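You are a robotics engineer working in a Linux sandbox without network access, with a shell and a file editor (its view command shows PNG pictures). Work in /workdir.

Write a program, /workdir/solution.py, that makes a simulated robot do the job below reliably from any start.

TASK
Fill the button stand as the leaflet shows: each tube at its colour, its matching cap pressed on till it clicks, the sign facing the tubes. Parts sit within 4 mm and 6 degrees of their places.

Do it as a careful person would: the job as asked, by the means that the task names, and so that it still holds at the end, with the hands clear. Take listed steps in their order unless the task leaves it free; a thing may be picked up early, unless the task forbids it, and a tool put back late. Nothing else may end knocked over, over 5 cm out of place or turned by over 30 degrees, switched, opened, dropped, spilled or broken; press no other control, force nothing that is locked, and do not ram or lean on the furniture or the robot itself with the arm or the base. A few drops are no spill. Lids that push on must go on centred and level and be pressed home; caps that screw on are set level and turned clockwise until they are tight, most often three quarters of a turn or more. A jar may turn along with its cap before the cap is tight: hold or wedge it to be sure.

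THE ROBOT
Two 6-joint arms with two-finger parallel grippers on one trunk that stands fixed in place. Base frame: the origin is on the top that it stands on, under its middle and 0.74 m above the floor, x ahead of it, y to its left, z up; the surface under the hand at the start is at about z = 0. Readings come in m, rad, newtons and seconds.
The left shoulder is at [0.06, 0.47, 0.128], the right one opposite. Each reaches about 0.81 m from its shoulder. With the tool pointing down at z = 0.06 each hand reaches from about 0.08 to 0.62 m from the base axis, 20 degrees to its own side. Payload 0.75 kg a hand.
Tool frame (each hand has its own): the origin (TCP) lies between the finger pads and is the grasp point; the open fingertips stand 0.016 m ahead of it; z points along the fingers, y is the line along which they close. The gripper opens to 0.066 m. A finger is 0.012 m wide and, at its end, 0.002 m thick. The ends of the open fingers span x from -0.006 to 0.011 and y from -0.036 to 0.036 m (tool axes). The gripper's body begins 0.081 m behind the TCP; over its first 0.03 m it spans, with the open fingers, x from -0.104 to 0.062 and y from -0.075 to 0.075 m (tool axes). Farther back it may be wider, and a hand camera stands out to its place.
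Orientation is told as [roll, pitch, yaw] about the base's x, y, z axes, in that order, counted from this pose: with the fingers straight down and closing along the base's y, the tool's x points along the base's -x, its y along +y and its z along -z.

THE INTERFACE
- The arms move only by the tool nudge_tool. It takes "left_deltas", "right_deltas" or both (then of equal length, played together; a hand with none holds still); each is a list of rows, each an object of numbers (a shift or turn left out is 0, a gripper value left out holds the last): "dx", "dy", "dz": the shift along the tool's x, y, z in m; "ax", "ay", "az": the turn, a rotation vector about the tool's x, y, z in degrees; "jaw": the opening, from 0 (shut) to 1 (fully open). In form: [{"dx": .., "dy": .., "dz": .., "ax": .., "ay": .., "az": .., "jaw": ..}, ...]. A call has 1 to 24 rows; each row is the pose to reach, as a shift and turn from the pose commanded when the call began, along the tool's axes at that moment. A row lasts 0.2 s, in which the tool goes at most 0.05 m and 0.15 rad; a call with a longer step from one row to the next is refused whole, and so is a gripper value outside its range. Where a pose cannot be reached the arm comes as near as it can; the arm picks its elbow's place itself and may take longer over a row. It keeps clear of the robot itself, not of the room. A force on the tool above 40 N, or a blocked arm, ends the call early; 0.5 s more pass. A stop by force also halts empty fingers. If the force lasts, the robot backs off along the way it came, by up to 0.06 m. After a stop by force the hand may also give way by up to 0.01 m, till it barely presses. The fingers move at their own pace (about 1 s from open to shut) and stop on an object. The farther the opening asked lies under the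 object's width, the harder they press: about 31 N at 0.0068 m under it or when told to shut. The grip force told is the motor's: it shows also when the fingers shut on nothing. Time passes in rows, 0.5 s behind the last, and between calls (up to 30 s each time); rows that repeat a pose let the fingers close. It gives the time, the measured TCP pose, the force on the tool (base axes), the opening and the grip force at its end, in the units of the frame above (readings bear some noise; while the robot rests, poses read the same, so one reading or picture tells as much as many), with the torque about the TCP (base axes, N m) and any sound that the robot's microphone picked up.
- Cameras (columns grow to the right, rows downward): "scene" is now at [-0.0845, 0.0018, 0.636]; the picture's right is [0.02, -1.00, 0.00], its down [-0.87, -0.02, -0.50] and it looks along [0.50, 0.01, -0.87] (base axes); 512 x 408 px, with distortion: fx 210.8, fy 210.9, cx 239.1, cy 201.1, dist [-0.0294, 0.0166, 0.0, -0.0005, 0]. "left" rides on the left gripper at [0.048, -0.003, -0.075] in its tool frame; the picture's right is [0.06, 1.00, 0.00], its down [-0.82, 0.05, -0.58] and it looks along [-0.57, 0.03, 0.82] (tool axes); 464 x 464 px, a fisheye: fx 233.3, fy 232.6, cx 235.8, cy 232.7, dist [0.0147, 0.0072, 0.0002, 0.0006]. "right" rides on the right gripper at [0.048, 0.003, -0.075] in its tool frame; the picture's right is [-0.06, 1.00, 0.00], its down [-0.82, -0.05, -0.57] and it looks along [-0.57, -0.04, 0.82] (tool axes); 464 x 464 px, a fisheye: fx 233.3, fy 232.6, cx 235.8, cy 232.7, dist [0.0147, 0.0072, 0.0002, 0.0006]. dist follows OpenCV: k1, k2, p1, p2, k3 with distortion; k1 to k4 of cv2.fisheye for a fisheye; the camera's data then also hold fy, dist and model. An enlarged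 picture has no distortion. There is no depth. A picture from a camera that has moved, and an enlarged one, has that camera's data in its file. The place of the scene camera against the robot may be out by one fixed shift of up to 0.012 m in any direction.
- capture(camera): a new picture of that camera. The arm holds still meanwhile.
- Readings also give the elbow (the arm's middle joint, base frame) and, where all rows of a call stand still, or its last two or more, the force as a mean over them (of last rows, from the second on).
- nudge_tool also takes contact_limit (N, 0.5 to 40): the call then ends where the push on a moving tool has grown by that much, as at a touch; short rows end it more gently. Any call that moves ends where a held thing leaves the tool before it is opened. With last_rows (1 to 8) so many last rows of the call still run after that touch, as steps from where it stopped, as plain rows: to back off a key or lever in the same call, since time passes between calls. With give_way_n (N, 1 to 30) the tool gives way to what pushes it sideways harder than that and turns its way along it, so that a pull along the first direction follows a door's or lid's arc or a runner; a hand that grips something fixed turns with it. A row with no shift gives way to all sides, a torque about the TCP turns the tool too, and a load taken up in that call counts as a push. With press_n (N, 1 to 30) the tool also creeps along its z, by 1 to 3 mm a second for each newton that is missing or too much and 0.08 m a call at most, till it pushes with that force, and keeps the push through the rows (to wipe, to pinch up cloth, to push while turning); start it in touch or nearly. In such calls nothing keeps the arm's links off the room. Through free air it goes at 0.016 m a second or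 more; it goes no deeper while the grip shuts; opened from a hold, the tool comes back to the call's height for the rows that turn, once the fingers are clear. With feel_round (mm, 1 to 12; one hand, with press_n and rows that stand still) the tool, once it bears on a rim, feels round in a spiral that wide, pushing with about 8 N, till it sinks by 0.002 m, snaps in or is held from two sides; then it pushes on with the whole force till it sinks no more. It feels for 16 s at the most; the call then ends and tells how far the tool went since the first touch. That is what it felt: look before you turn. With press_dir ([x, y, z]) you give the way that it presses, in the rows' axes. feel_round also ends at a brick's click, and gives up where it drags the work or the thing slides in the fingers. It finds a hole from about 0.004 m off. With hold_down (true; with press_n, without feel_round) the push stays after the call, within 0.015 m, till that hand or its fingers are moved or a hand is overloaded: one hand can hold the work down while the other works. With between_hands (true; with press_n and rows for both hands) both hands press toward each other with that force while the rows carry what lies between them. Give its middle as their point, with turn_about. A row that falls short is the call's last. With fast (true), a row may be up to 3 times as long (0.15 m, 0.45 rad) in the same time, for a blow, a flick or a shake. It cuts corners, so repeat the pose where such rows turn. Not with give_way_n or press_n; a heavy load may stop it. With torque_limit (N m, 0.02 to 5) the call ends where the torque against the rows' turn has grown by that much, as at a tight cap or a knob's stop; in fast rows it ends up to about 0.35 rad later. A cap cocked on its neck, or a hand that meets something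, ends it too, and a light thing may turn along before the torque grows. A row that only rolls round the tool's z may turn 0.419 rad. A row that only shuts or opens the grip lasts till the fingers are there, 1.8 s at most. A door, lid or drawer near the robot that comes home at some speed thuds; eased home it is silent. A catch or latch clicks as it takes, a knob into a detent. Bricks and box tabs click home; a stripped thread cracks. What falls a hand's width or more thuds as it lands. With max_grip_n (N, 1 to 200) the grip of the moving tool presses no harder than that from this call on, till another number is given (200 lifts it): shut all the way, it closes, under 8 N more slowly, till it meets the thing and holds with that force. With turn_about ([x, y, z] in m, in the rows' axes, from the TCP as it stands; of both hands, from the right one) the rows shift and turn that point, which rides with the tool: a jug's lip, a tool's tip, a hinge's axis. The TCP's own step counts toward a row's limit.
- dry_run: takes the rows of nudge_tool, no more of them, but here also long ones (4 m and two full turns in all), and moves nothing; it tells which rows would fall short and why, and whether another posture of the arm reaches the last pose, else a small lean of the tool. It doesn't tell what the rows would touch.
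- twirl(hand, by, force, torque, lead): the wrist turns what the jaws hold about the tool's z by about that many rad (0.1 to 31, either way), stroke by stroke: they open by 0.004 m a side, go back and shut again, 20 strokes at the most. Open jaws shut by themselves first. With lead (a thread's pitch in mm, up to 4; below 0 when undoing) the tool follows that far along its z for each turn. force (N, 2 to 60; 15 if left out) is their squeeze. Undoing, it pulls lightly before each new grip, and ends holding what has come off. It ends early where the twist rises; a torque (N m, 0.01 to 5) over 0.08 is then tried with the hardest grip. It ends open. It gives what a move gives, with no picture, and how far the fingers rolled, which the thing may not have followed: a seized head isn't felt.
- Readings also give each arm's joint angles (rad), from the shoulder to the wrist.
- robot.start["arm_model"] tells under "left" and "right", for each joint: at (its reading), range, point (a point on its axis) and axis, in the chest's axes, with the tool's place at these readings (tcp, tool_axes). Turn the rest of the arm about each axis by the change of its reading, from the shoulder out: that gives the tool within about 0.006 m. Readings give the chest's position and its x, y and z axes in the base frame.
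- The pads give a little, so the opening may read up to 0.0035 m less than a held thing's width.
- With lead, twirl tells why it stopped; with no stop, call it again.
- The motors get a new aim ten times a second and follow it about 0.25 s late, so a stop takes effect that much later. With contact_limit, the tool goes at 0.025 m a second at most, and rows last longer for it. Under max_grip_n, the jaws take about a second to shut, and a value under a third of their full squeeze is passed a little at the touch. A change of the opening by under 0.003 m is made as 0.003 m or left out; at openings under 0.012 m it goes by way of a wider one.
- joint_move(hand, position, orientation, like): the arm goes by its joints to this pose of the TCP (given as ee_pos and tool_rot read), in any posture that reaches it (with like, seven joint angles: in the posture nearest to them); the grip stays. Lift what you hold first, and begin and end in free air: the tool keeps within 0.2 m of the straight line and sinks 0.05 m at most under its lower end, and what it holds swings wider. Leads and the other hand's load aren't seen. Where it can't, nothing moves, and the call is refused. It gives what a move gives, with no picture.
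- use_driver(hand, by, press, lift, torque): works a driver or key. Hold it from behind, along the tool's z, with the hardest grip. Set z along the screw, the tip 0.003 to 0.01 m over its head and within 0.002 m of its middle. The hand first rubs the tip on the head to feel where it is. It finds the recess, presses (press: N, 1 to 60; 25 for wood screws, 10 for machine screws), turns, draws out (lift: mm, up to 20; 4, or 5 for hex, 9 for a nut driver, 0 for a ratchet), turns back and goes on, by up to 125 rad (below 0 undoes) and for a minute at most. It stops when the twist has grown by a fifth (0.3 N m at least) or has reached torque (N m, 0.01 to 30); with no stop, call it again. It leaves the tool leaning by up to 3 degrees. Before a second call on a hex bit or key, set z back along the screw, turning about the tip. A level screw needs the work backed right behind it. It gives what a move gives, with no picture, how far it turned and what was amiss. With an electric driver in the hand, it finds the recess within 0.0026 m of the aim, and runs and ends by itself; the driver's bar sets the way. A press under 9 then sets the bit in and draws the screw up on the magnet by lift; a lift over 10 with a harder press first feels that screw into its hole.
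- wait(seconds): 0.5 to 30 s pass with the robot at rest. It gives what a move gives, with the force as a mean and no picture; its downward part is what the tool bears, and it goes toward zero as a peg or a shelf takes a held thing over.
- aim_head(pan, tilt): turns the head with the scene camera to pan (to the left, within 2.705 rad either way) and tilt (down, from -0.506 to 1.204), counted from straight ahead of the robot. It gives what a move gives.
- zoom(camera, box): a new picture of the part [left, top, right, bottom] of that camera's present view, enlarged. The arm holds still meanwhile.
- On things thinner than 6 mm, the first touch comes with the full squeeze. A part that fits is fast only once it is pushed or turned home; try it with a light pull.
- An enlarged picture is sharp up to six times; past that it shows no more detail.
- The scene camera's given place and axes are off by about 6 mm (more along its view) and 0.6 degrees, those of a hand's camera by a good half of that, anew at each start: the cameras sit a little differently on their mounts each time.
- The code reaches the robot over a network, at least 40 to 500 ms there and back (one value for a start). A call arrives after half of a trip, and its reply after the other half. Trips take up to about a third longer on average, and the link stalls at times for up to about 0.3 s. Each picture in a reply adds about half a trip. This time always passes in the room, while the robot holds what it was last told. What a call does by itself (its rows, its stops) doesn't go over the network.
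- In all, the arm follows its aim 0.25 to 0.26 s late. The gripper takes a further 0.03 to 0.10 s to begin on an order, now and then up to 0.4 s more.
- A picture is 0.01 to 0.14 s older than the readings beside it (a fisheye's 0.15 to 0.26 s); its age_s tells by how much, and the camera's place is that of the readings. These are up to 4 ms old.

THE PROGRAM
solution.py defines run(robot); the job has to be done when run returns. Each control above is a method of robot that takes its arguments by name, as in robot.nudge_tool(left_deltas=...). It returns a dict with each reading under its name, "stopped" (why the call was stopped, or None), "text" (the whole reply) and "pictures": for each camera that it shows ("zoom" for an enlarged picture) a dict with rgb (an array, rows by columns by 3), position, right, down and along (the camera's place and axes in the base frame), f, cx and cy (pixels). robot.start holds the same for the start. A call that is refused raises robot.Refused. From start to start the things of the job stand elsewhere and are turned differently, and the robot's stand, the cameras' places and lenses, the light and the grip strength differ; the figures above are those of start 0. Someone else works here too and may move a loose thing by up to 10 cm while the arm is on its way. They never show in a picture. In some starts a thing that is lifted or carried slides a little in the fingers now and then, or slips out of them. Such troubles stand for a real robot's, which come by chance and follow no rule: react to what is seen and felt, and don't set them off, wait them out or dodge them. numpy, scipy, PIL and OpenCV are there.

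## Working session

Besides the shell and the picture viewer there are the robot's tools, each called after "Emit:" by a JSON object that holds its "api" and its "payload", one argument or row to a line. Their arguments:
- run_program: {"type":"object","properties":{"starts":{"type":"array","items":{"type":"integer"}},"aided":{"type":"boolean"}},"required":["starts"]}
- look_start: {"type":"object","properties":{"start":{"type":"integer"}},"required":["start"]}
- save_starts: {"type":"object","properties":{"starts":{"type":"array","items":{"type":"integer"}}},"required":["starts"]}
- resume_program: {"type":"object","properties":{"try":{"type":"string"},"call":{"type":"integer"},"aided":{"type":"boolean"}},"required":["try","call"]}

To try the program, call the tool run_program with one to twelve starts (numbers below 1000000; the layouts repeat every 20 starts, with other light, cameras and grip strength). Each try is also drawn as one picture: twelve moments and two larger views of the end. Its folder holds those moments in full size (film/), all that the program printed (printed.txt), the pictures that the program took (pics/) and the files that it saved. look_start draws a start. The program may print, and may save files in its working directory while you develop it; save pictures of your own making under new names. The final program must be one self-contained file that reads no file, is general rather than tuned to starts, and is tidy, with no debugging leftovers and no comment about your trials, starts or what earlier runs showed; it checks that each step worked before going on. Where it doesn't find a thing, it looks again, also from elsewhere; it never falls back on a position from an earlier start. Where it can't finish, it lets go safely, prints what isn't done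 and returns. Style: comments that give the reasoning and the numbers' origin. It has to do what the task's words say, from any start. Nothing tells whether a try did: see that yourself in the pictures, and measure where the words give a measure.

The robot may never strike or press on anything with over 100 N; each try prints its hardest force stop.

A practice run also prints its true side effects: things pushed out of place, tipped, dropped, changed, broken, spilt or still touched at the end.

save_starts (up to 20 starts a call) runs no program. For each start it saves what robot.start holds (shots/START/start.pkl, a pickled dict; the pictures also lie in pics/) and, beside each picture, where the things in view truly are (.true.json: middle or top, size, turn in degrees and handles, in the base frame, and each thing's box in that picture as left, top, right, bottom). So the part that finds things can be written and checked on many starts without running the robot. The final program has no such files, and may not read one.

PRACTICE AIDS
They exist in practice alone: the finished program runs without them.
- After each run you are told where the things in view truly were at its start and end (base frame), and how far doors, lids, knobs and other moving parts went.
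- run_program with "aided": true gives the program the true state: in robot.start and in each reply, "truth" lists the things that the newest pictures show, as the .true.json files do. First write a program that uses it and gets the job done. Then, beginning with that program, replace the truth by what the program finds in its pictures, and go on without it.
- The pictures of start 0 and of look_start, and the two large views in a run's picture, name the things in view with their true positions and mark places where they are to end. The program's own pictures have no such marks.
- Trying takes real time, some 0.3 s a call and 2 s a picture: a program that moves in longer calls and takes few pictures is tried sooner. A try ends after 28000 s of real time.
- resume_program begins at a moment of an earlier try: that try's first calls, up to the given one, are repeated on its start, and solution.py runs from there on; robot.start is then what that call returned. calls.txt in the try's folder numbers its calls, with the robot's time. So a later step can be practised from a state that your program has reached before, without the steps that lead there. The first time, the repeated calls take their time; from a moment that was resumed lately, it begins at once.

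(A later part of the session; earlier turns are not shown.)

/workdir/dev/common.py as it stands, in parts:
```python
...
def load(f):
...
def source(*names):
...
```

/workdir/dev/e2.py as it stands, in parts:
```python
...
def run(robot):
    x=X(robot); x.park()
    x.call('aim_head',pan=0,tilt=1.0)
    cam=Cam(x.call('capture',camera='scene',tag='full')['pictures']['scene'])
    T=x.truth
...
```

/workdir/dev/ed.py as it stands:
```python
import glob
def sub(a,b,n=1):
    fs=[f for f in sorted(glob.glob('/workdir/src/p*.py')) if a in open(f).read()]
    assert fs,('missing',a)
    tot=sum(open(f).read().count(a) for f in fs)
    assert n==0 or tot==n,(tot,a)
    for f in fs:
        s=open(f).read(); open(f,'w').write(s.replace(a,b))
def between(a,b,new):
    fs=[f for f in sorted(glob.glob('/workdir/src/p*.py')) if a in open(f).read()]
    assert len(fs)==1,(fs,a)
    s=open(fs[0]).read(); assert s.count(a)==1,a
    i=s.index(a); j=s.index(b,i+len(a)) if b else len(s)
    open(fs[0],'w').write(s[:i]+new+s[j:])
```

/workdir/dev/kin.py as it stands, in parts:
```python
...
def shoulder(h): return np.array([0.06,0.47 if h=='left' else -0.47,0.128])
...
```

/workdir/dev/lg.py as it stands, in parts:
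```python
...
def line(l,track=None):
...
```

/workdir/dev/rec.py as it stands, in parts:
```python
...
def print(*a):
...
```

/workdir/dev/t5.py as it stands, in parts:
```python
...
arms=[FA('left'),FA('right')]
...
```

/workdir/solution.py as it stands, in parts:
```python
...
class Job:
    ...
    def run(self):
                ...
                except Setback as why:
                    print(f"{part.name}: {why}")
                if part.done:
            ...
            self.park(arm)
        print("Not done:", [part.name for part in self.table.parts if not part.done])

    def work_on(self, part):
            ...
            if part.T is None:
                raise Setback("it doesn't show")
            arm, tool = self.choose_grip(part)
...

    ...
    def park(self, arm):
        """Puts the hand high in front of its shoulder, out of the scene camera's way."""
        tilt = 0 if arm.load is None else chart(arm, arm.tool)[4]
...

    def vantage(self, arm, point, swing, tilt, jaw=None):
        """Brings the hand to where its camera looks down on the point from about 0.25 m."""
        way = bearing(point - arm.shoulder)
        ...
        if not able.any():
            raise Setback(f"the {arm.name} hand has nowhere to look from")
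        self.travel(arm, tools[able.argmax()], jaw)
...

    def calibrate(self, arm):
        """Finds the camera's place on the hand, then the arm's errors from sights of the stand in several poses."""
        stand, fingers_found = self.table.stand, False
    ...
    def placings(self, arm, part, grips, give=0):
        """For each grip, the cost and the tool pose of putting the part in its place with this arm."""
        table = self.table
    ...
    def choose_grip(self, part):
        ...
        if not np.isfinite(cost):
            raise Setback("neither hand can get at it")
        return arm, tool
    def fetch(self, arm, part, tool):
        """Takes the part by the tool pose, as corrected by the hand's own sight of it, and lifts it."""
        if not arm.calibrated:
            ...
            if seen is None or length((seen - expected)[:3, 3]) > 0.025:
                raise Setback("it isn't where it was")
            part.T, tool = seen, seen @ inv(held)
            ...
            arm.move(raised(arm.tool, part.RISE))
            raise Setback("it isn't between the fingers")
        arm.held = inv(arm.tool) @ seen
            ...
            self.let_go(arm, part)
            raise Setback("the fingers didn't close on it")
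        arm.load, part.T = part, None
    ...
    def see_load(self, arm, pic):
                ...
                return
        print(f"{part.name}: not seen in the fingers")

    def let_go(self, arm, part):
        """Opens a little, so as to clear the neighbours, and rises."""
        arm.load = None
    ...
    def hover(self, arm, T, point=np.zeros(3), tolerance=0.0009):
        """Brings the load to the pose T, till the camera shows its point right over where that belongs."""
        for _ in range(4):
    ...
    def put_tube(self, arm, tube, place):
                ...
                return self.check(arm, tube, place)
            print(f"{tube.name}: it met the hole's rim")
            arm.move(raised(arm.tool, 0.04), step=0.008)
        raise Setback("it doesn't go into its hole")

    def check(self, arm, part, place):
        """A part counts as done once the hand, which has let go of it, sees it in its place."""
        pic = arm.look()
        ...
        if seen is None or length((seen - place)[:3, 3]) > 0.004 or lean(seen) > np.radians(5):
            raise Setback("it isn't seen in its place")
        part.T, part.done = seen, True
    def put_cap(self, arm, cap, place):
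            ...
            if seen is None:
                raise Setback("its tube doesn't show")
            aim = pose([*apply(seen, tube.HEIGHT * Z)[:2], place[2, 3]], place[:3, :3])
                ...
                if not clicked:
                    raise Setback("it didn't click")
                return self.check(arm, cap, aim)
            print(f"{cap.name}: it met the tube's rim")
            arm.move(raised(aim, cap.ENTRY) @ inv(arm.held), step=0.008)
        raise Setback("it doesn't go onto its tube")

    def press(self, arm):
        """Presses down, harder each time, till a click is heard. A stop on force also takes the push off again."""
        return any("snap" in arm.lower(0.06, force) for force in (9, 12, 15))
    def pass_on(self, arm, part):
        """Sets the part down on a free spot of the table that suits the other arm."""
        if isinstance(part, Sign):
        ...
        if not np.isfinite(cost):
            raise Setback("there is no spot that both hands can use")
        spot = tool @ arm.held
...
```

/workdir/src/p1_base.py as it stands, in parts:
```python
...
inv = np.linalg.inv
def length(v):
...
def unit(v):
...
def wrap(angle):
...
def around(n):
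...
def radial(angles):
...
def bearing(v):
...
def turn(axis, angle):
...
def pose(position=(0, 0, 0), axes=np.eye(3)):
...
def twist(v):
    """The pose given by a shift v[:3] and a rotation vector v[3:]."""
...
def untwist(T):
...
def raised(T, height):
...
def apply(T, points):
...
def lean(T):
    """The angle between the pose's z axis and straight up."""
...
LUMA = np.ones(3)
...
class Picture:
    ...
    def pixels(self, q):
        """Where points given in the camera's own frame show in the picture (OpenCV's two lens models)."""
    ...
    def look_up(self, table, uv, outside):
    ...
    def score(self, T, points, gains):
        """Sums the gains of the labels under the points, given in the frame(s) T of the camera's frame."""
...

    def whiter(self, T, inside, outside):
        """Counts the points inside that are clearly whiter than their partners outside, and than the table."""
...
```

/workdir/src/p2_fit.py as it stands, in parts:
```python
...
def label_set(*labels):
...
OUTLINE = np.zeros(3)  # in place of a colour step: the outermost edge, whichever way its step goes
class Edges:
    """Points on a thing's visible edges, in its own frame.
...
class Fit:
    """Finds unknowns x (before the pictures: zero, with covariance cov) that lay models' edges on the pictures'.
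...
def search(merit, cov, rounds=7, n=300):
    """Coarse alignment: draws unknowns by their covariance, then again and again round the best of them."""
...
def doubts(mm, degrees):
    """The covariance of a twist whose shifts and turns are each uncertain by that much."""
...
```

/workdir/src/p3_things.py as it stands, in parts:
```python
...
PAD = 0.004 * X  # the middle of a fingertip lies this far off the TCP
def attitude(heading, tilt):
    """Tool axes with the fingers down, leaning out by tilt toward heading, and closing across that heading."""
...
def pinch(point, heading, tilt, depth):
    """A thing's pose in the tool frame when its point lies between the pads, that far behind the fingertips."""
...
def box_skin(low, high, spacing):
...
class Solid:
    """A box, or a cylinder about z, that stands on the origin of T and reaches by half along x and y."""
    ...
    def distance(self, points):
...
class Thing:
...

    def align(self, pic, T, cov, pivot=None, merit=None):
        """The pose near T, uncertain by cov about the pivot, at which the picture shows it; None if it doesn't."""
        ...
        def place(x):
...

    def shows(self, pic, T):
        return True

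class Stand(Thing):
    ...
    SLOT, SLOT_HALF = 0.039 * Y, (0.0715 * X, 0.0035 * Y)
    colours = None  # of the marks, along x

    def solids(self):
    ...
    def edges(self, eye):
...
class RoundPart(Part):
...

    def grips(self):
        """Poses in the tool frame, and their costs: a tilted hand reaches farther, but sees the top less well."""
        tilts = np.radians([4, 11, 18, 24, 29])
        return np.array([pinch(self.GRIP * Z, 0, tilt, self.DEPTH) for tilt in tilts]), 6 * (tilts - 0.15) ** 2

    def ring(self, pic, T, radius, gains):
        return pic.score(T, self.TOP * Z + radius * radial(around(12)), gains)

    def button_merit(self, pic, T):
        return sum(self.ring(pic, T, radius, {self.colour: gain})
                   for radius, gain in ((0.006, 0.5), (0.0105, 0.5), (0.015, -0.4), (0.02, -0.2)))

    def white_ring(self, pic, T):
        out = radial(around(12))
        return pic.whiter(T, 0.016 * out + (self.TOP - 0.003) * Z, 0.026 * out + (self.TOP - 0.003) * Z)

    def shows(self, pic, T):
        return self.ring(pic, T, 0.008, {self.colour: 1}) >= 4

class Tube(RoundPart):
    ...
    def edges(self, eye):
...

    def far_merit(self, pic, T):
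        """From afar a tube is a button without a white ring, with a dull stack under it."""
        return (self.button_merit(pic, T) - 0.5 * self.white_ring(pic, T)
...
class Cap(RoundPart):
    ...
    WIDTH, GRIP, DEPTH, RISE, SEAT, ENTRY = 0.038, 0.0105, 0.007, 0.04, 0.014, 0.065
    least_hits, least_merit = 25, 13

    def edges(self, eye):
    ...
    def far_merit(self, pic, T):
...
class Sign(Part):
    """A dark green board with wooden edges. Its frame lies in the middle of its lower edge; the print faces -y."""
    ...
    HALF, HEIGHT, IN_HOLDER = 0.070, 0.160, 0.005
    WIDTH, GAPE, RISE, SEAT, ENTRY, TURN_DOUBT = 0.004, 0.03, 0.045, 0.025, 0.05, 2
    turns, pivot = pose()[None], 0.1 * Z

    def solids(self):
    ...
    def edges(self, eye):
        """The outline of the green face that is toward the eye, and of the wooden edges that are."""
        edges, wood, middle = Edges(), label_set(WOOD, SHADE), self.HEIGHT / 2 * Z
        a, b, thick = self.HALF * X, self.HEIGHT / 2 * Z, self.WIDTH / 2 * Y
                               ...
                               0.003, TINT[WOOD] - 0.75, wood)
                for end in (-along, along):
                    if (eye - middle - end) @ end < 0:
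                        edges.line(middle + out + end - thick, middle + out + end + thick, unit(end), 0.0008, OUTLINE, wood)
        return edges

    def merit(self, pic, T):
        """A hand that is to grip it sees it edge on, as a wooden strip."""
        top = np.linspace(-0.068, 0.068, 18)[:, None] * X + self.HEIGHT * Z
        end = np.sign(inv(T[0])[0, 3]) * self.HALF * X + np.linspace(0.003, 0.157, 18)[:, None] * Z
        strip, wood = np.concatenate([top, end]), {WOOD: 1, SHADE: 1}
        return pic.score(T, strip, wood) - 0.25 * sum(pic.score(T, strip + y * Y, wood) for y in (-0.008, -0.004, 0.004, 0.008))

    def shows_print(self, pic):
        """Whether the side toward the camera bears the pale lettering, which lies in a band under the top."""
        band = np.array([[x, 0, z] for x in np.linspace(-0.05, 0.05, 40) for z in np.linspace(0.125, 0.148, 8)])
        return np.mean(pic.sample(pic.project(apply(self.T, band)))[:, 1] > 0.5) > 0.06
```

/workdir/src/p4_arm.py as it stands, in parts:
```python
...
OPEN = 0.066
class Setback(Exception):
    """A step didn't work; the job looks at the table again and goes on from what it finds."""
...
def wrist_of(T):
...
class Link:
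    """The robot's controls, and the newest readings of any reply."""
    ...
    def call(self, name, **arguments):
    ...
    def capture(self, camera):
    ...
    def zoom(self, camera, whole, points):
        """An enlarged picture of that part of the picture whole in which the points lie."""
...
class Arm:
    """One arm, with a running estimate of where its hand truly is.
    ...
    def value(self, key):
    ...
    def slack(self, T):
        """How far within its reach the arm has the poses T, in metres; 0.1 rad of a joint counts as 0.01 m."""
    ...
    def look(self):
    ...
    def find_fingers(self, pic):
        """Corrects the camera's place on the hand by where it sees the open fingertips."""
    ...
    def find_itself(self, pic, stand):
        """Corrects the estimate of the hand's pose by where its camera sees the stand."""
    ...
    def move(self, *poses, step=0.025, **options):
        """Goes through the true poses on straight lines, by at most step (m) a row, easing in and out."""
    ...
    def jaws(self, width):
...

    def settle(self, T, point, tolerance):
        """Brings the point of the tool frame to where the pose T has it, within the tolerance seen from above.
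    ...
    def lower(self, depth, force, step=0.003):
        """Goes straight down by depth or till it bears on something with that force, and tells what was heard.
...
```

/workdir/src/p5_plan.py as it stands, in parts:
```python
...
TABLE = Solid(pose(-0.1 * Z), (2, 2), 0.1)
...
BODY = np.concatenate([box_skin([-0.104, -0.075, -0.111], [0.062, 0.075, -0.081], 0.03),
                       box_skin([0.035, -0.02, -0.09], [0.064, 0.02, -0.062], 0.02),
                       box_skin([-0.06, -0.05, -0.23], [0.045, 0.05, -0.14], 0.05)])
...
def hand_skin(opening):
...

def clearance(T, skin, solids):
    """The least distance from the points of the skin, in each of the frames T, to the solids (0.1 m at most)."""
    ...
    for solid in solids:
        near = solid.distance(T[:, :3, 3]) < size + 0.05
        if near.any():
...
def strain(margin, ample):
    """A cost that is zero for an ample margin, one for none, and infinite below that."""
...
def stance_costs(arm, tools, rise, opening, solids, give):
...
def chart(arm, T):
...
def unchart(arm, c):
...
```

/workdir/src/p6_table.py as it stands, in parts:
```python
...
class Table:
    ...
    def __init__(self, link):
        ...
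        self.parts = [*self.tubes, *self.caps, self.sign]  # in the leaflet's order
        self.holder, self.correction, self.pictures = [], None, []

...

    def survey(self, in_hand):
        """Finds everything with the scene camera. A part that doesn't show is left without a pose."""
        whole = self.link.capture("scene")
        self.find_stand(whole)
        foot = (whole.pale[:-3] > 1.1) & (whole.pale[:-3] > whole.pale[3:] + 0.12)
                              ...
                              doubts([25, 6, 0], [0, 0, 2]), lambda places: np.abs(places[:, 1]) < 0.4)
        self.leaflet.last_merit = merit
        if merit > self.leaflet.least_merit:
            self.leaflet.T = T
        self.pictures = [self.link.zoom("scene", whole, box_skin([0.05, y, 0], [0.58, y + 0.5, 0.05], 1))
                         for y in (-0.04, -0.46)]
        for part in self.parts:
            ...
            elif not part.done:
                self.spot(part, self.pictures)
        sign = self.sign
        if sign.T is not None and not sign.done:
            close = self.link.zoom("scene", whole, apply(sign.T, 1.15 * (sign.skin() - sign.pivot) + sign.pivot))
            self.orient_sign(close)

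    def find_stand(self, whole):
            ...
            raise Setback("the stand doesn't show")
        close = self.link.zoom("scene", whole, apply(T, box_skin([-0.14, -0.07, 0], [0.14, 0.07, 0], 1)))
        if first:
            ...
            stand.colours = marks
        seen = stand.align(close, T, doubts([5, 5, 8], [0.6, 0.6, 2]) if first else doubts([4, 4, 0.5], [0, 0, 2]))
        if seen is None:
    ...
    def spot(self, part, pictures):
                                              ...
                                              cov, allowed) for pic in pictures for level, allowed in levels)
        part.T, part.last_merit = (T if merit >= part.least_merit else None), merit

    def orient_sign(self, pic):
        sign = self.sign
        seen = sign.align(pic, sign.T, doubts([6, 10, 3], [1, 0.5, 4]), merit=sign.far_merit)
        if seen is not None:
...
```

```bash
cd /workdir && cp -r src old/src_b && cd dev && cat > /tmp/e.py <<'E'
from ed import *
# ---- things
between('    def align(self, pic, T, cov','    def shows(self, pic, T):\n        return True','''    def align(self, pictures, T, cov, pivot=None):
        """The pose near T, uncertain by cov about the pivot, at which the pictures show it; None if they don't."""
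        P = pose(self.pivot if pivot is None else pivot)
        views = [(pic, self.edges, lambda x, before=inv(pic.T) @ T @ P: before @ twist(x) @ inv(P)) for pic in pictures]
        fit = Fit(views, cov, search(lambda x: sum(self.merit(pic, place(x)) for pic, _, place in views), cov))
        if fit.hits < self.least_hits or not all(self.shows(pic, place(fit.x)) for pic, _, place in views):
            return None
        return T @ P @ twist(fit.x) @ inv(P)

''')
sub("return self.ring(pic, T, 0.008, {self.colour: 1}) >= 4",'''"""In the hand's shadow a green button is as dark as the sign's board."""
        return self.ring(pic, T, 0.008, {self.colour: 1, BOARD: self.colour == GREEN}) >= 4''')
between('''    def grips(self):
        """Poses in the tool frame, and their costs. The hand may lean along''','    def far_merit(self, pic, T):\n        """Board along','''    def grips(self):
        """Poses in the tool frame, and their costs. The hand takes the top edge, best near the middle, where the
        board's weight doesn't twist it in the pads. It may lean along the board to reach farther."""
        grips, costs = [], []
        for heading in (0, np.pi):
            for tilt in np.radians(np.arange(-10, 71, 10)):
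                for x in np.linspace(-0.056, 0.056, 9):
                    held = pinch(x * radial(heading) + self.GRIP * Z, heading, tilt, 0.009)
                    gap = Solid(held, (self.HALF, 0.08), self.HEIGHT).distance(BODY).min()
                    if gap > 0.012:
                        grips.append(held)
                        costs.append(300 * x**2 + 0.3 * tilt**2 + strain(gap, 0.025))
        return np.array(grips), np.array(costs)

''')
sub("WIDTH, GAPE, RISE, SEAT, ENTRY, TURN_DOUBT = 0.004, 0.03, 0.045, 0.025, 0.05, 2","WIDTH, GRIP, GAPE, RISE, SEAT, ENTRY, TURN_DOUBT = 0.004, 0.142, 0.03, 0.045, 0.025, 0.05, 2")
between('''                for end in (-along, along):''','    def shows_print','''                for end in (-along, along):
                    corner = middle + out + end - thick, middle + out + end + thick, unit(end), 0.0008
                    if (eye - middle - end) @ end < 0:
                        edges.line(*corner, OUTLINE, wood)
                    elif out is b:
                        edges.line(*corner, LUMA, wood, wood)
        return edges

    def merit(self, pic, T):
        """Seen edge on, it is a wooden strip, whose top is better lit than its end."""
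        near = np.sign(inv(T[0])[0, 3]) * X
        corner, wood = self.HALF * near + self.HEIGHT * Z, {WOOD: 1, SHADE: 1, HOLLOW: 1}
        steps = np.linspace(0.002, 0.138, 18)[:, None]
        strip = np.concatenate([corner - steps * near, corner - 1.14 * steps * Z])
        merit = pic.score(T, strip, wood) - 0.25 * sum(pic.score(T, strip + y * Y, wood) for y in (-0.008, -0.004, 0.004, 0.008))
        steps = np.array([[0.001], [0.002], [0.004], [0.007], [0.011]])
        return merit + pic.paler(T, corner - steps * near, corner - steps * Z) + self.far_merit(pic, T)

''')
sub('edges, wood, middle = Edges(), label_set(WOOD, SHADE), self.HEIGHT / 2 * Z','edges, wood, middle = Edges(), label_set(WOOD, SHADE, HOLLOW), self.HEIGHT / 2 * Z')
between('    def whiter(self, T, inside, outside):',None,'''    def paler(self, T, inside, outside, floor=0):
        """Counts the points inside that are clearly paler than their partners outside, and than the floor."""
        a, b = (self.look_up(self.pale, self.pixels(apply(T, points)), np.nan) for points in (inside, outside))
        return np.nansum(np.clip((a - np.maximum(b, floor)) / 0.12, 0, 1), -1)

    def whiter(self, T, inside, outside):
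        return self.paler(T, inside, outside, 0.95)
''')
# ---- table
sub("seen = stand.align(close, T,","seen = stand.align([close], T,")
sub("seen = sign.align(pic, sign.T, doubts([6, 10, 3], [1, 0.5, 4]), merit=sign.far_merit)","seen = sign.align([pic], sign.T, doubts([6, 10, 3], [1, 0.5, 4]))")
sub('whole = self.link.capture("scene")\n        self.find_stand','self.whole = whole = self.link.capture("scene")\n        self.find_stand')
sub("self.holder, self.correction, self.pictures = [], None, []","self.holder, self.correction, self.whole = [], None, None")
sub('''self.pictures = [self.link.zoom("scene", whole, box_skin([0.05, y, 0], [0.58, y + 0.5, 0.05], 1))
                         for y in (-0.04, -0.46)]''','''pictures = [self.link.zoom("scene", whole, box_skin([0.05, y, 0], [0.58, y + 0.5, 0.05], 1))
                    for y in (-0.04, -0.46)]''')
sub("self.spot(part, self.pictures)","self.spot(part, pictures)")
sub('''            close = self.link.zoom("scene", whole, apply(sign.T, 1.15 * (sign.skin() - sign.pivot) + sign.pivot))
            self.orient_sign(close)''','''            self.orient_sign(self.link.zoom("scene", whole, apply(sign.T, sign.SURROUND)))''')
sub("    turns, pivot = pose()[None], 0.1 * Z\n","    SURROUND = box_skin([-0.085, -0.015, -0.02], [0.085, 0.015, 0.175], 1)\n    turns, pivot = pose()[None], 0.1 * Z\n")
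sub("        self.leaflet.last_merit = merit\n","")
sub("part.T, part.last_merit = (T if merit >= part.least_merit else None), merit","part.T = T if merit >= part.least_merit else None")
# ---- arm
sub('''    def settle(self, T, point, tolerance):''','''    def rise(self, height):
        """Goes straight up. The joints' friction turns round on the way, so a first move may fall well short."""
        goal = raised(self.tool, height)
        for _ in range(3):
            self.move(goal, step=0.008)
            if (goal - self.tool)[2, 3] < 0.004:
                break

    def settle(self, T, point, tolerance):''')
sub('''def clearance(T, skin, solids):''','''def hand_solids(T):
    """The fingers, the gripper's body and the wrist of a hand at the tool pose T."""
    return [Solid(T @ pose([x, 0, z]), half, height) for x, z, half, height in (
        (0.004, -0.02, (0.012, 0.035), 0.036), (0.004, -0.081, (0.019, 0.06), 0.061), (0.05, -0.09, (0.015, 0.02), 0.028),
        (-0.021, -0.111, (0.083, 0.075), 0.03), (-0.008, -0.26, (0.053, 0.05), 0.15))]


def clearance(T, skin, solids):''')
sub("near = solid.distance(T[:, :3, 3]) < size + 0.05","near = solid.distance(T[:, :3, 3]) < size + 0.05")
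E
python3 /tmp/e.py && cat > ../src/p7_job.py <<'E'


# ---------------------------------------------------------------- the job

class Job:
    def __init__(self, robot):
        self.link = Link(robot)
        self.arms = [Arm(self.link, "left"), Arm(self.link, "right")]
        self.table = Table(self.link)
        self.watcher = None  # the picture of the free hand that watches the sign go in

    def run(self):
        self.link.call("aim_head", pan=0, tilt=1.0)
        for part in self.table.parts:
            for _ in range(8):
                try:
                    self.work_on(part)
                except Setback as why:
                    print(f"{part.name}: {why}")
                if part.done:
                    break
        for arm in self.arms:
            self.park(arm)
        print("Not done:", [part.name for part in self.table.parts if not part.done])

    def work_on(self, part):
        self.survey()
        arm = next((arm for arm in self.arms if arm.load is part), None)
        if arm is None:
            if part.T is None:
                raise Setback("it doesn't show")
            if self.table.is_near_place(part):
                return self.push_home(part)
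            arm, tool = self.choose_grip(part)
            self.fetch(arm, part, tool)
        self.deliver(arm, part)

    def survey(self):
        for arm in self.arms:
            self.park(arm)
        self.table.survey([arm.load for arm in self.arms])

    def other(self, arm):
        return self.arms[1 - self.arms.index(arm)]

    # ------------------------------------------------ getting about

    def travel(self, arm, goal, jaw=None):
        skin = hand_skin(max(arm.value("opening"), jaw or 0))
        if arm.load is not None:
            skin = np.concatenate([skin, apply(arm.held, arm.load.skin())])
        solids = [TABLE, *self.table.solids(arm.load), *hand_solids(self.other(arm).tool)]
        arm.move(*find_way(arm, goal, skin, solids), jaw=jaw)

    def park(self, arm, heading=0, tilt=0):
        """Puts the hand high in front of its shoulder, out of the scene camera's way."""
        if arm.load is not None:
            tilt = chart(arm, arm.tool)[4]
        goal = unchart(arm, np.array([[-0.13 * np.sign(arm.shoulder[1]), 0.22, 0.34, heading, tilt]]))[0]
        if length((arm.tool - goal)[:3, 3]) > 0.04:
            self.travel(arm, goal)

    def vantage(self, arm, point, swing, tilt, jaw=None):
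        """Brings the hand to where its camera looks down on the point from about 0.25 m."""
        way = bearing(point - arm.shoulder)
        tools = np.array([pose(point * [1, 1, 0] - back * radial(way) + height * Z, attitude(way + swing, tilt))
                          for back in np.arange(0.03, 0.25, 0.03) for height in (0.2, 0.24)])
        able = (arm.slack(tools) > 0.015) & (clearance(tools, hand_skin(OPEN), self.table.solids()) > 0.035)
        if not able.any():
            raise Setback(f"the {arm.name} hand has nowhere to look from")
        self.travel(arm, tools[able.argmax()], jaw)
        return arm.look()

    def calibrate(self, arm):
        """Finds the camera's place on the hand, then the arm's errors from sights of the stand in several poses."""
        if arm.calibrated:
            return
        stand, fingers_found = self.table.stand, False
        for swing, tilt in ((0, 0.1), (0.7, 0.3), (-0.6, 0.2)):
            pic = self.vantage(arm, stand.T[:3, 3], swing, tilt, OPEN)
            fingers_found = fingers_found or arm.find_fingers(pic)
            if fingers_found or swing < 0:
                arm.find_itself(pic, stand)
        arm.calibrated = True

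    # ------------------------------------------------ taking things

    def placings(self, arm, part, grips, give=0):
        """For each grip, the cost and the tool pose of putting the part in its place with this arm."""
        table = self.table
        solids = table.solids(part, table.tubes[part.colour]) if isinstance(part, Cap) else table.solids(part)
        return best_stances(arm, part, table.place(part), grips, part.ENTRY, part.WIDTH + 0.01, solids, give)

    def takeovers(self, taker, sign, holds):
        """For each way that one hand may hold the sign, the cost and the grip by which the other best takes over."""
        grips, costs = sign.grips()
        costs = costs + self.placings(taker, sign, grips)[0]
        best = np.argsort(costs)[:40]
        tools, skin = inv(grips[best]), hand_skin(sign.WIDTH + sign.GAPE)
        gaps = np.array([np.min([clearance(raised(tools, h), skin, hand_solids(inv(held))) for h in (-sign.RISE, 0, sign.RISE)], 0)
                         for held in holds])
        total = costs[best] + 2 * strain(gaps - 0.012, 0.035)
        return total.min(1), grips[best][total.argmin(1)]

    def choose_grip(self, part):
        """The arm and tool pose to take the part with: one that can also put it in, or else pass it on."""
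        grips, costs = part.grips()
        options = []
        for arm in self.arms:
            picks, tools = best_stances(arm, part, part.T, grips, part.RISE, part.WIDTH + part.GAPE, self.table.solids(part))
            able = np.isfinite(picks)
            if able.any():
                passing = 1.2 + self.takeovers(self.other(arm), part, grips[able])[0] if isinstance(part, Sign) else 5
                total = (costs + picks)[able] + np.minimum(self.placings(arm, part, grips[able])[0], passing)
                options.append((total.min(), arm, tools[able][total.argmin()]))
        cost, arm, tool = min(options, key=lambda option: option[0], default=(np.inf, None, None))
        if not np.isfinite(cost):
            raise Setback("neither hand can get at it")
        return arm, tool

    def fetch(self, arm, part, tool):
        """Takes the part by the tool pose, as corrected by the hand's own sight of it, and lifts it."""
        self.calibrate(arm)
        held, expected, giver = inv(tool) @ part.T, part.T, self.other(arm)
        self.travel(arm, raised(tool, part.RISE), part.WIDTH + part.GAPE)
        for _ in range(4):
            seen = part.align([arm.look()], expected, doubts([6, 6, 2.5], [0.5, 0.5, part.TURN_DOUBT]))
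            if seen is None or length((seen - expected)[:3, 3]) > 0.025:
                raise Setback("it isn't where it was")
            part.T, tool = seen, seen @ inv(held)
            if length((arm.tool - tool)[:2, 3]) < 0.0015:
                break
            arm.settle(raised(tool, part.RISE), PAD, 0.001)
        arm.lower(arm.tool[2, 3] - tool[2, 3], 6, 0.005)
        # The fingers close only on what is between them: it may have been moved at the last moment.
        if isinstance(part, RoundPart):
            seen = part.align([arm.look()], part.T, doubts([2.5, 2.5, 2], [0.5, 0.5, 0]))
        if seen is None or np.any(np.abs(apply(inv(arm.tool) @ seen @ inv(held), PAD) - PAD) > [0.006, 0.006, 0.006]):
            arm.rise(part.RISE)
            raise Setback("it isn't between the fingers")
        arm.held = inv(arm.tool) @ seen
        arm.jaws(0)
        if not part.least_opening < arm.value("opening") < part.WIDTH + 0.003:
            self.let_go(arm, part)
            raise Setback("the fingers didn't close on it")
        arm.load = part
        arm.held = pose(-apply(arm.held, part.GRIP * Z)[1] * Y) @ arm.held  # the jaws centre what they close on
        if giver.load is part:
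            self.let_go(giver, part)
            self.park(giver)
        else:
            arm.rise(part.RISE)
        part.T = None

    def see_load(self, arm, pictures, sideways=1):
        """Measures how the load sits in the fingers. It can slide and pivot only in the plane of the pads;
        sideways (mm) is the doubt across them."""
        part, grip = arm.load, inv(arm.held) @ pose(PAD)
        axes = np.kron(np.eye(2), grip[:3, :3])
        for leeway in (1, 3):
            cov = axes @ doubts([2.5 * leeway, sideways, 3 * leeway], [0.8, 1.5 * leeway, 0.8]) @ axes.T
            seen = part.align(pictures, arm.tool @ arm.held, cov, grip[:3, 3])
            if seen is not None:
                arm.held = inv(arm.tool) @ seen
                return
        print(f"{part.name}: not seen in the fingers")

    def let_go(self, arm, part):
        """Opens a little, so as to clear the neighbours, and rises."""
        arm.load = None
        arm.jaws(min(OPEN, max(part.WIDTH, arm.value("opening")) + (0.02 if isinstance(part, Sign) else 0.011)))
        arm.rise(part.RISE)

    # ------------------------------------------------ putting things in

    def deliver(self, arm, part):
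        costs, tools = self.placings(arm, part, arm.held[None], 0.005)
        if isinstance(part, Sign):
            takeover, grip = self.takeovers(self.other(arm), part, arm.held[None])
            if costs[0] > 1.2 + takeover[0]:
                arm = self.hand_over(arm, part, grip[0])
            return self.put_sign(arm, part, self.table.place(part))
        if not np.isfinite(costs[0]):
            return self.pass_on(arm, part)
        self.travel(arm, raised(tools[0], part.ENTRY))
        (self.put_tube if isinstance(part, Tube) else self.put_cap)(arm, part, tools[0] @ arm.held)

    def sight(self, arm):
        """Measures where the load is against the stand.

        For a tube or a cap the hand's own picture tells that. The sign hides its slot from there, so it is watched
        by the scene camera and the free hand, which look across each other.
        """
        if isinstance(arm.load, Sign):
            points = apply(arm.tool @ arm.held, Sign.SURROUND)
            return self.see_load(arm, [self.link.zoom("scene", self.table.whole, points),
                                       self.link.zoom(self.other(arm).name, self.watcher, points)], 3)
        pic = arm.look()
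        arm.find_itself(pic, self.table.stand)
        self.see_load(arm, [pic])
        return pic

    def hover(self, arm, T, point=np.zeros(3), tolerance=0.0009):
        """Brings the load to the pose T, till the camera shows its point right over where that belongs."""
        for _ in range(4):
            arm.settle(T @ inv(arm.held), apply(arm.held, point), 0.0007)
            self.sight(arm)
            if length((apply(arm.tool @ arm.held, point) - apply(T, point))[:2]) < tolerance:
                break

    def height_over(self, arm, T, point=np.zeros(3)):
        return (apply(arm.tool @ arm.held, point) - apply(T, point))[2]

    def put_tube(self, arm, tube, place):
        for _ in range(3):
            self.sight(arm)
            self.hover(arm, raised(place, tube.SEAT + 0.01))
            arm.lower(self.height_over(arm, place) + 0.012, 8)
            if self.height_over(arm, place) < 0.008:
                tube.T = place
                self.let_go(arm, tube)
                return self.check(arm, tube, place)
            print(f"{tube.name}: it met the hole's rim")
            arm.rise(0.03)
        raise Setback("it doesn't go into its hole")

    def check(self, arm, part, place):
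        """A part counts as done once the hand, which has let go of it, sees it in its place."""
        pic = arm.look()
        arm.find_itself(pic, self.table.stand)
        seen = part.align([pic], place, doubts([2.5, 2.5, 2.5], [1.5, 1.5, 0]))
        if seen is None or length((seen - place)[:3, 3]) > 0.004 or lean(seen) > np.radians(5):
            raise Setback("it isn't seen in its place")
        part.T, part.done = seen, True

    def put_cap(self, arm, cap, place):
        tube = self.table.tubes[cap.colour]
        for _ in range(3):
            seen = tube.align([self.sight(arm)], self.table.place(tube), doubts([2, 2, 0.7], [1, 1, 0]))
            if seen is None:
                raise Setback("its tube doesn't show")
            aim = pose([*apply(seen, tube.HEIGHT * Z)[:2], place[2, 3]], place[:3, :3])
            self.hover(arm, raised(aim, cap.SEAT + 0.009))
            cap.clicked = "snap" in arm.lower(self.height_over(arm, aim) + 0.012, 4)
            if cap.clicked or self.height_over(arm, aim) < 0.007:
                self.press(arm, cap)
                cap.T = aim
                self.let_go(arm, cap)
                if not cap.clicked:
                    raise Setback("it didn't click")
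                return self.check(arm, cap, aim)
            print(f"{cap.name}: it met the tube's rim")
            arm.rise(cap.ENTRY - self.height_over(arm, aim))
        raise Setback("it doesn't go onto its tube")

    def press(self, arm, cap):
        """Presses down, harder each time, till a click is heard. A stop on force also takes the push off again."""
        cap.clicked = cap.clicked or any("snap" in arm.lower(0.06, force) for force in (8, 12, 16))

    def push_home(self, part):
        raise Setback("no push yet")

    def pass_on(self, arm, part):
        """Sets the part down on a free spot of the table that suits the other arm."""
        other, (grips, grip_costs) = self.other(arm), part.grips()
        solids = self.table.solids(part)
        spots = pose([[x, y, 0] for x in np.arange(0.12, 0.45, 0.03) for y in np.arange(-0.24, 0.25, 0.03)])
        room = np.minimum(clearance(spots, part.skin(), solids), 0.06) + 0.2 * np.minimum(
            0, 0.52 - np.maximum(*(length(spots[:, :2, 3] - a.shoulder[:2]) for a in self.arms)))
        onward = grip_costs + self.placings(other, part, grips)[0]
        options = []
        for k in np.argsort(-room)[:12]:
            here, tools = best_stances(arm, part, spots[k], arm.held[None], part.RISE, part.WIDTH + 0.01, solids)
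            there, _ = best_stances(other, part, spots[k], grips, part.RISE, part.WIDTH + part.GAPE, solids)
            options.append((here[0] + np.min(there + onward) + 3 * strain(room[k] - 0.01, 0.05), tools[0]))
        cost, tool = min(options, key=lambda option: option[0])
        if not np.isfinite(cost):
            raise Setback("there is no spot that both hands can use")
        spot = tool @ arm.held
        self.travel(arm, raised(tool, part.RISE))
        self.see_load(arm, [arm.look()])
        arm.settle(raised(spot, 0.02) @ inv(arm.held), PAD, 0.003)
        arm.lower(0.04, 4)
        part.T = spot
        self.let_go(arm, part)

    # ------------------------------------------------ the sign

    def hand_over(self, giver, sign, grip):
        """The sign can't stand on the table, so it goes from hand to hand in the air. Gives the arm that has it."""
        taker, solids = self.other(giver), self.table.solids(sign)
        if not taker.calibrated:
            self.calibrate(taker)
            self.park(taker)
        spots = (pose([[x, y, z] for x in (0.22, 0.3, 0.38) for y in (-0.12, 0, 0.12) for z in (0.05, 0.14)])[:, None]
                 @ turns_at(0, around(16))).reshape(-1, 4, 4)
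        costs = strain(clearance(spots, sign.skin(), solids) - 0.02, 0.03)
        for arm, held in ((giver, giver.held), (taker, grip)):
            costs += stance_costs(arm, spots @ inv(held), sign.RISE, sign.WIDTH + sign.GAPE, solids, -0.01)
        if not np.isfinite(costs.min()):
            raise Setback("the hands have nowhere to meet")
        spot = spots[costs.argmin()]
        self.travel(giver, spot @ inv(giver.held))
        self.see_load(giver, [self.link.zoom("scene", self.table.whole, apply(spot, sign.SURROUND))], 3)
        giver.move(spot @ inv(giver.held), step=0.005)
        sign.T = giver.tool @ giver.held
        self.fetch(taker, sign, sign.T @ inv(grip))
        return taker

    def post_watcher(self, arm):
        """Turns the parked hand toward the stand, and finds just where its camera is."""
        stand = self.table.stand
        self.calibrate(arm)
        self.park(arm, wrap(bearing(stand.T[:3, 3] - arm.shoulder - 0.22 * X) + 0.13 * np.sign(arm.shoulder[1])), 0.35)
        self.watcher = arm.look()
        arm.find_itself(self.link.zoom(arm.name, self.watcher, apply(stand.T, stand.SURROUND)), stand)
        self.watcher.T = arm.tool @ arm.mount

    def put_sign(self, arm, sign, place):
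        """The slot leaves 1.5 mm all round. So one corner goes in first, well inside the slot's end, and slides
        to that end; the slot then guides the rest of the edge as the board is levelled."""
        self.post_watcher(self.other(arm))
        self.travel(arm, raised(place, sign.ENTRY) @ inv(arm.held))
        side = 1 if wrist_of(inv(arm.held))[0] > 0 else -1
        corner, mouth = side * sign.HALF * X, raised(place, sign.SEAT)

        def tipped(degrees, inward, height):
            return mouth @ pose(corner - side * inward * X + height * Z, turn(Y, side * np.radians(degrees))) @ pose(-corner)

        for _ in range(8):
            self.sight(arm)
            first, second = (self.height_over(arm, mouth, point) for point in (corner, -corner))
            print(f"corners {first:.4f} {second:.4f}", np.round(untwist(inv(mouth) @ arm.tool @ arm.held) * np.repeat([1e3, 57.3], 3), 1))
            if first > -0.004:
                self.hover(arm, tipped(6, 0.006, 0.005), corner, 0.001)
                arm.lower(self.height_over(arm, mouth, corner) + 0.009, 4, 0.002)
            elif second > -0.004:
                for T in (tipped(6, -0.0015, -0.008), tipped(6, -0.0015, -0.008), tipped(1, -0.0015, -0.013)):
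                    arm.move(T @ inv(arm.held), step=0.002, contact_limit=5)
            else:
                arm.move(raised(mouth, -0.015) @ inv(arm.held), step=0.002, contact_limit=5)
                arm.lower(0.03, 5, 0.002)
                self.sight(arm)
                print("down", np.round(untwist(inv(mouth) @ arm.tool @ arm.held) * np.repeat([1e3, 57.3], 3), 1))
                sign.T = place
                self.let_go(arm, sign)
                sign.done = True
                return
        raise Setback("it doesn't go into its slot")


def run(robot):
    Job(robot).run()
E
cat > /tmp/e.py <<'E'
from ed import *
sub("    least_hits, least_merit = 25, 13\n","    least_hits, least_merit, clicked = 25, 13, False\n")
sub("    colours = None  # of the marks, along x\n","    SURROUND = box_skin([-0.14, -0.07, 0], [0.14, 0.07, 0], 1)\n    colours = None  # of the marks, along x\n")
sub("apply(T, box_skin([-0.14, -0.07, 0], [0.14, 0.07, 0], 1))","apply(T, stand.SURROUND)")
sub('''    def survey(self, in_hand):''','''    def is_near_place(self, part):
        return length((part.T - self.place(part))[:3, 3]) < 0.012

    def survey(self, in_hand):''')
E
PYTHONPATH=. python3 /tmp/e.py
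cat > signonly.py <<'E'
_run1=Job.run
def _only(self):
    self.table.parts=self.table.parts
    for p in self.table.parts[:8]: p.skip=True
    w=Job.work_on
    def work(self,part):
        if getattr(part,'skip',0): raise StopIteration
        w(self,part)
    self.link.call("aim_head", pan=0, tilt=1.0)
    part=self.table.sign
    for _ in range(2):
        try: self.work_on(part)
        except Setback as why: print(f"{part.name}: {why}")
        if part.done: break
    for arm in self.arms: self.park(arm)
Job.run=_only
E
cat > t6.py <<'E'
from t5 import *
import time
exec(source('7'))
for s in range(20):
    t=table(s); o=f'{s:2}'
    for p in t.parts[:8]: p.T=t.place(p)
    j=Job.__new__(Job); j.arms=arms; j.table=t; p=t.sign; t0=time.time()
    def d(G):
        H=inv(G); hd=np.cross(H[:3,1],Z); return f't{np.degrees(np.arcsin(H[:3,2]@hd)):3.0f} u{apply(H,PAD+.007*Z)@hd*1e3:4.0f}'
    a,tool=j.choose_grip(p); G=inv(tool)@p.T; o+=f' {a.name[0]} {d(G)} pick slack {a.slack(raised(tool,p.RISE))*1e3:3.0f}'
    c=j.placings(a,p,G[None],.005)[0][0]; k,g=j.takeovers(j.other(a),p,G[None])
    o+=f' direct {c:.1f} takeover {k[0]:.1f}'
    if c>1.2+k[0]: G=g[0]; a=j.other(a); o+=' -> '+d(G)
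    print(o,f'place slack {a.slack(raised(t.place(p)@inv(G),p.ENTRY))*1e3:3.0f} {time.time()-t0:.1f}s')
E
python3 t6.py
```

```text
Traceback (most recent call last):
  File "/tmp/e.py", line 1, in <module>
    from ed import *
ModuleNotFoundError: No module named 'ed'
Traceback (most recent call last):
  File "/workdir/dev/t6.py", line 11, in <module>
    c=j.placings(a,p,G[None],.005)[0][0]; k,g=j.takeovers(j.other(a),p,G[None])
                                              ^^^^^^^^^^^
AttributeError: 'Job' object has no attribute 'takeovers'
```

```bash
d=$(ls -td /tmp/bash_jobs.*/*/ | head -3); for x in $d; do echo $x; ls -la $x; done; cd /workdir; diff -r src old/src_b | head -30
```

```text
/tmp/bash_jobs.1000/bfb730a5e5f7/
total 20
drwx------ 2 agent agent 4096 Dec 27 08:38 .
drwx------ 3 agent agent 4096 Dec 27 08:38 ..
-rw-r--r-- 1 agent agent    5 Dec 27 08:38 pid
-rw-r--r-- 1 agent agent    0 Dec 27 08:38 stderr
-rw-r--r-- 1 agent agent   34 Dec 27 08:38 stdout
-rw-r--r-- 1 agent agent  311 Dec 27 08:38 waiter
diff -r src/p3_things.py old/src_b/p3_things.py
70d69
<     SURROUND = box_skin([-0.14, -0.07, 0], [0.14, 0.07, 0], 1)
202c201
<     least_hits, least_merit, clicked = 25, 13, False
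---
>     least_hits, least_merit = 25, 13
diff -r src/p6_table.py old/src_b/p6_table.py
62,64d61
<     def is_near_place(self, part):
<         return length((part.T - self.place(part))[:3, 3]) < 0.012
< 
97c94
<         close = self.link.zoom("scene", whole, apply(T, stand.SURROUND))
---
>         close = self.link.zoom("scene", whole, apply(T, box_skin([-0.14, -0.07, 0], [0.14, 0.07, 0], 1)))
```

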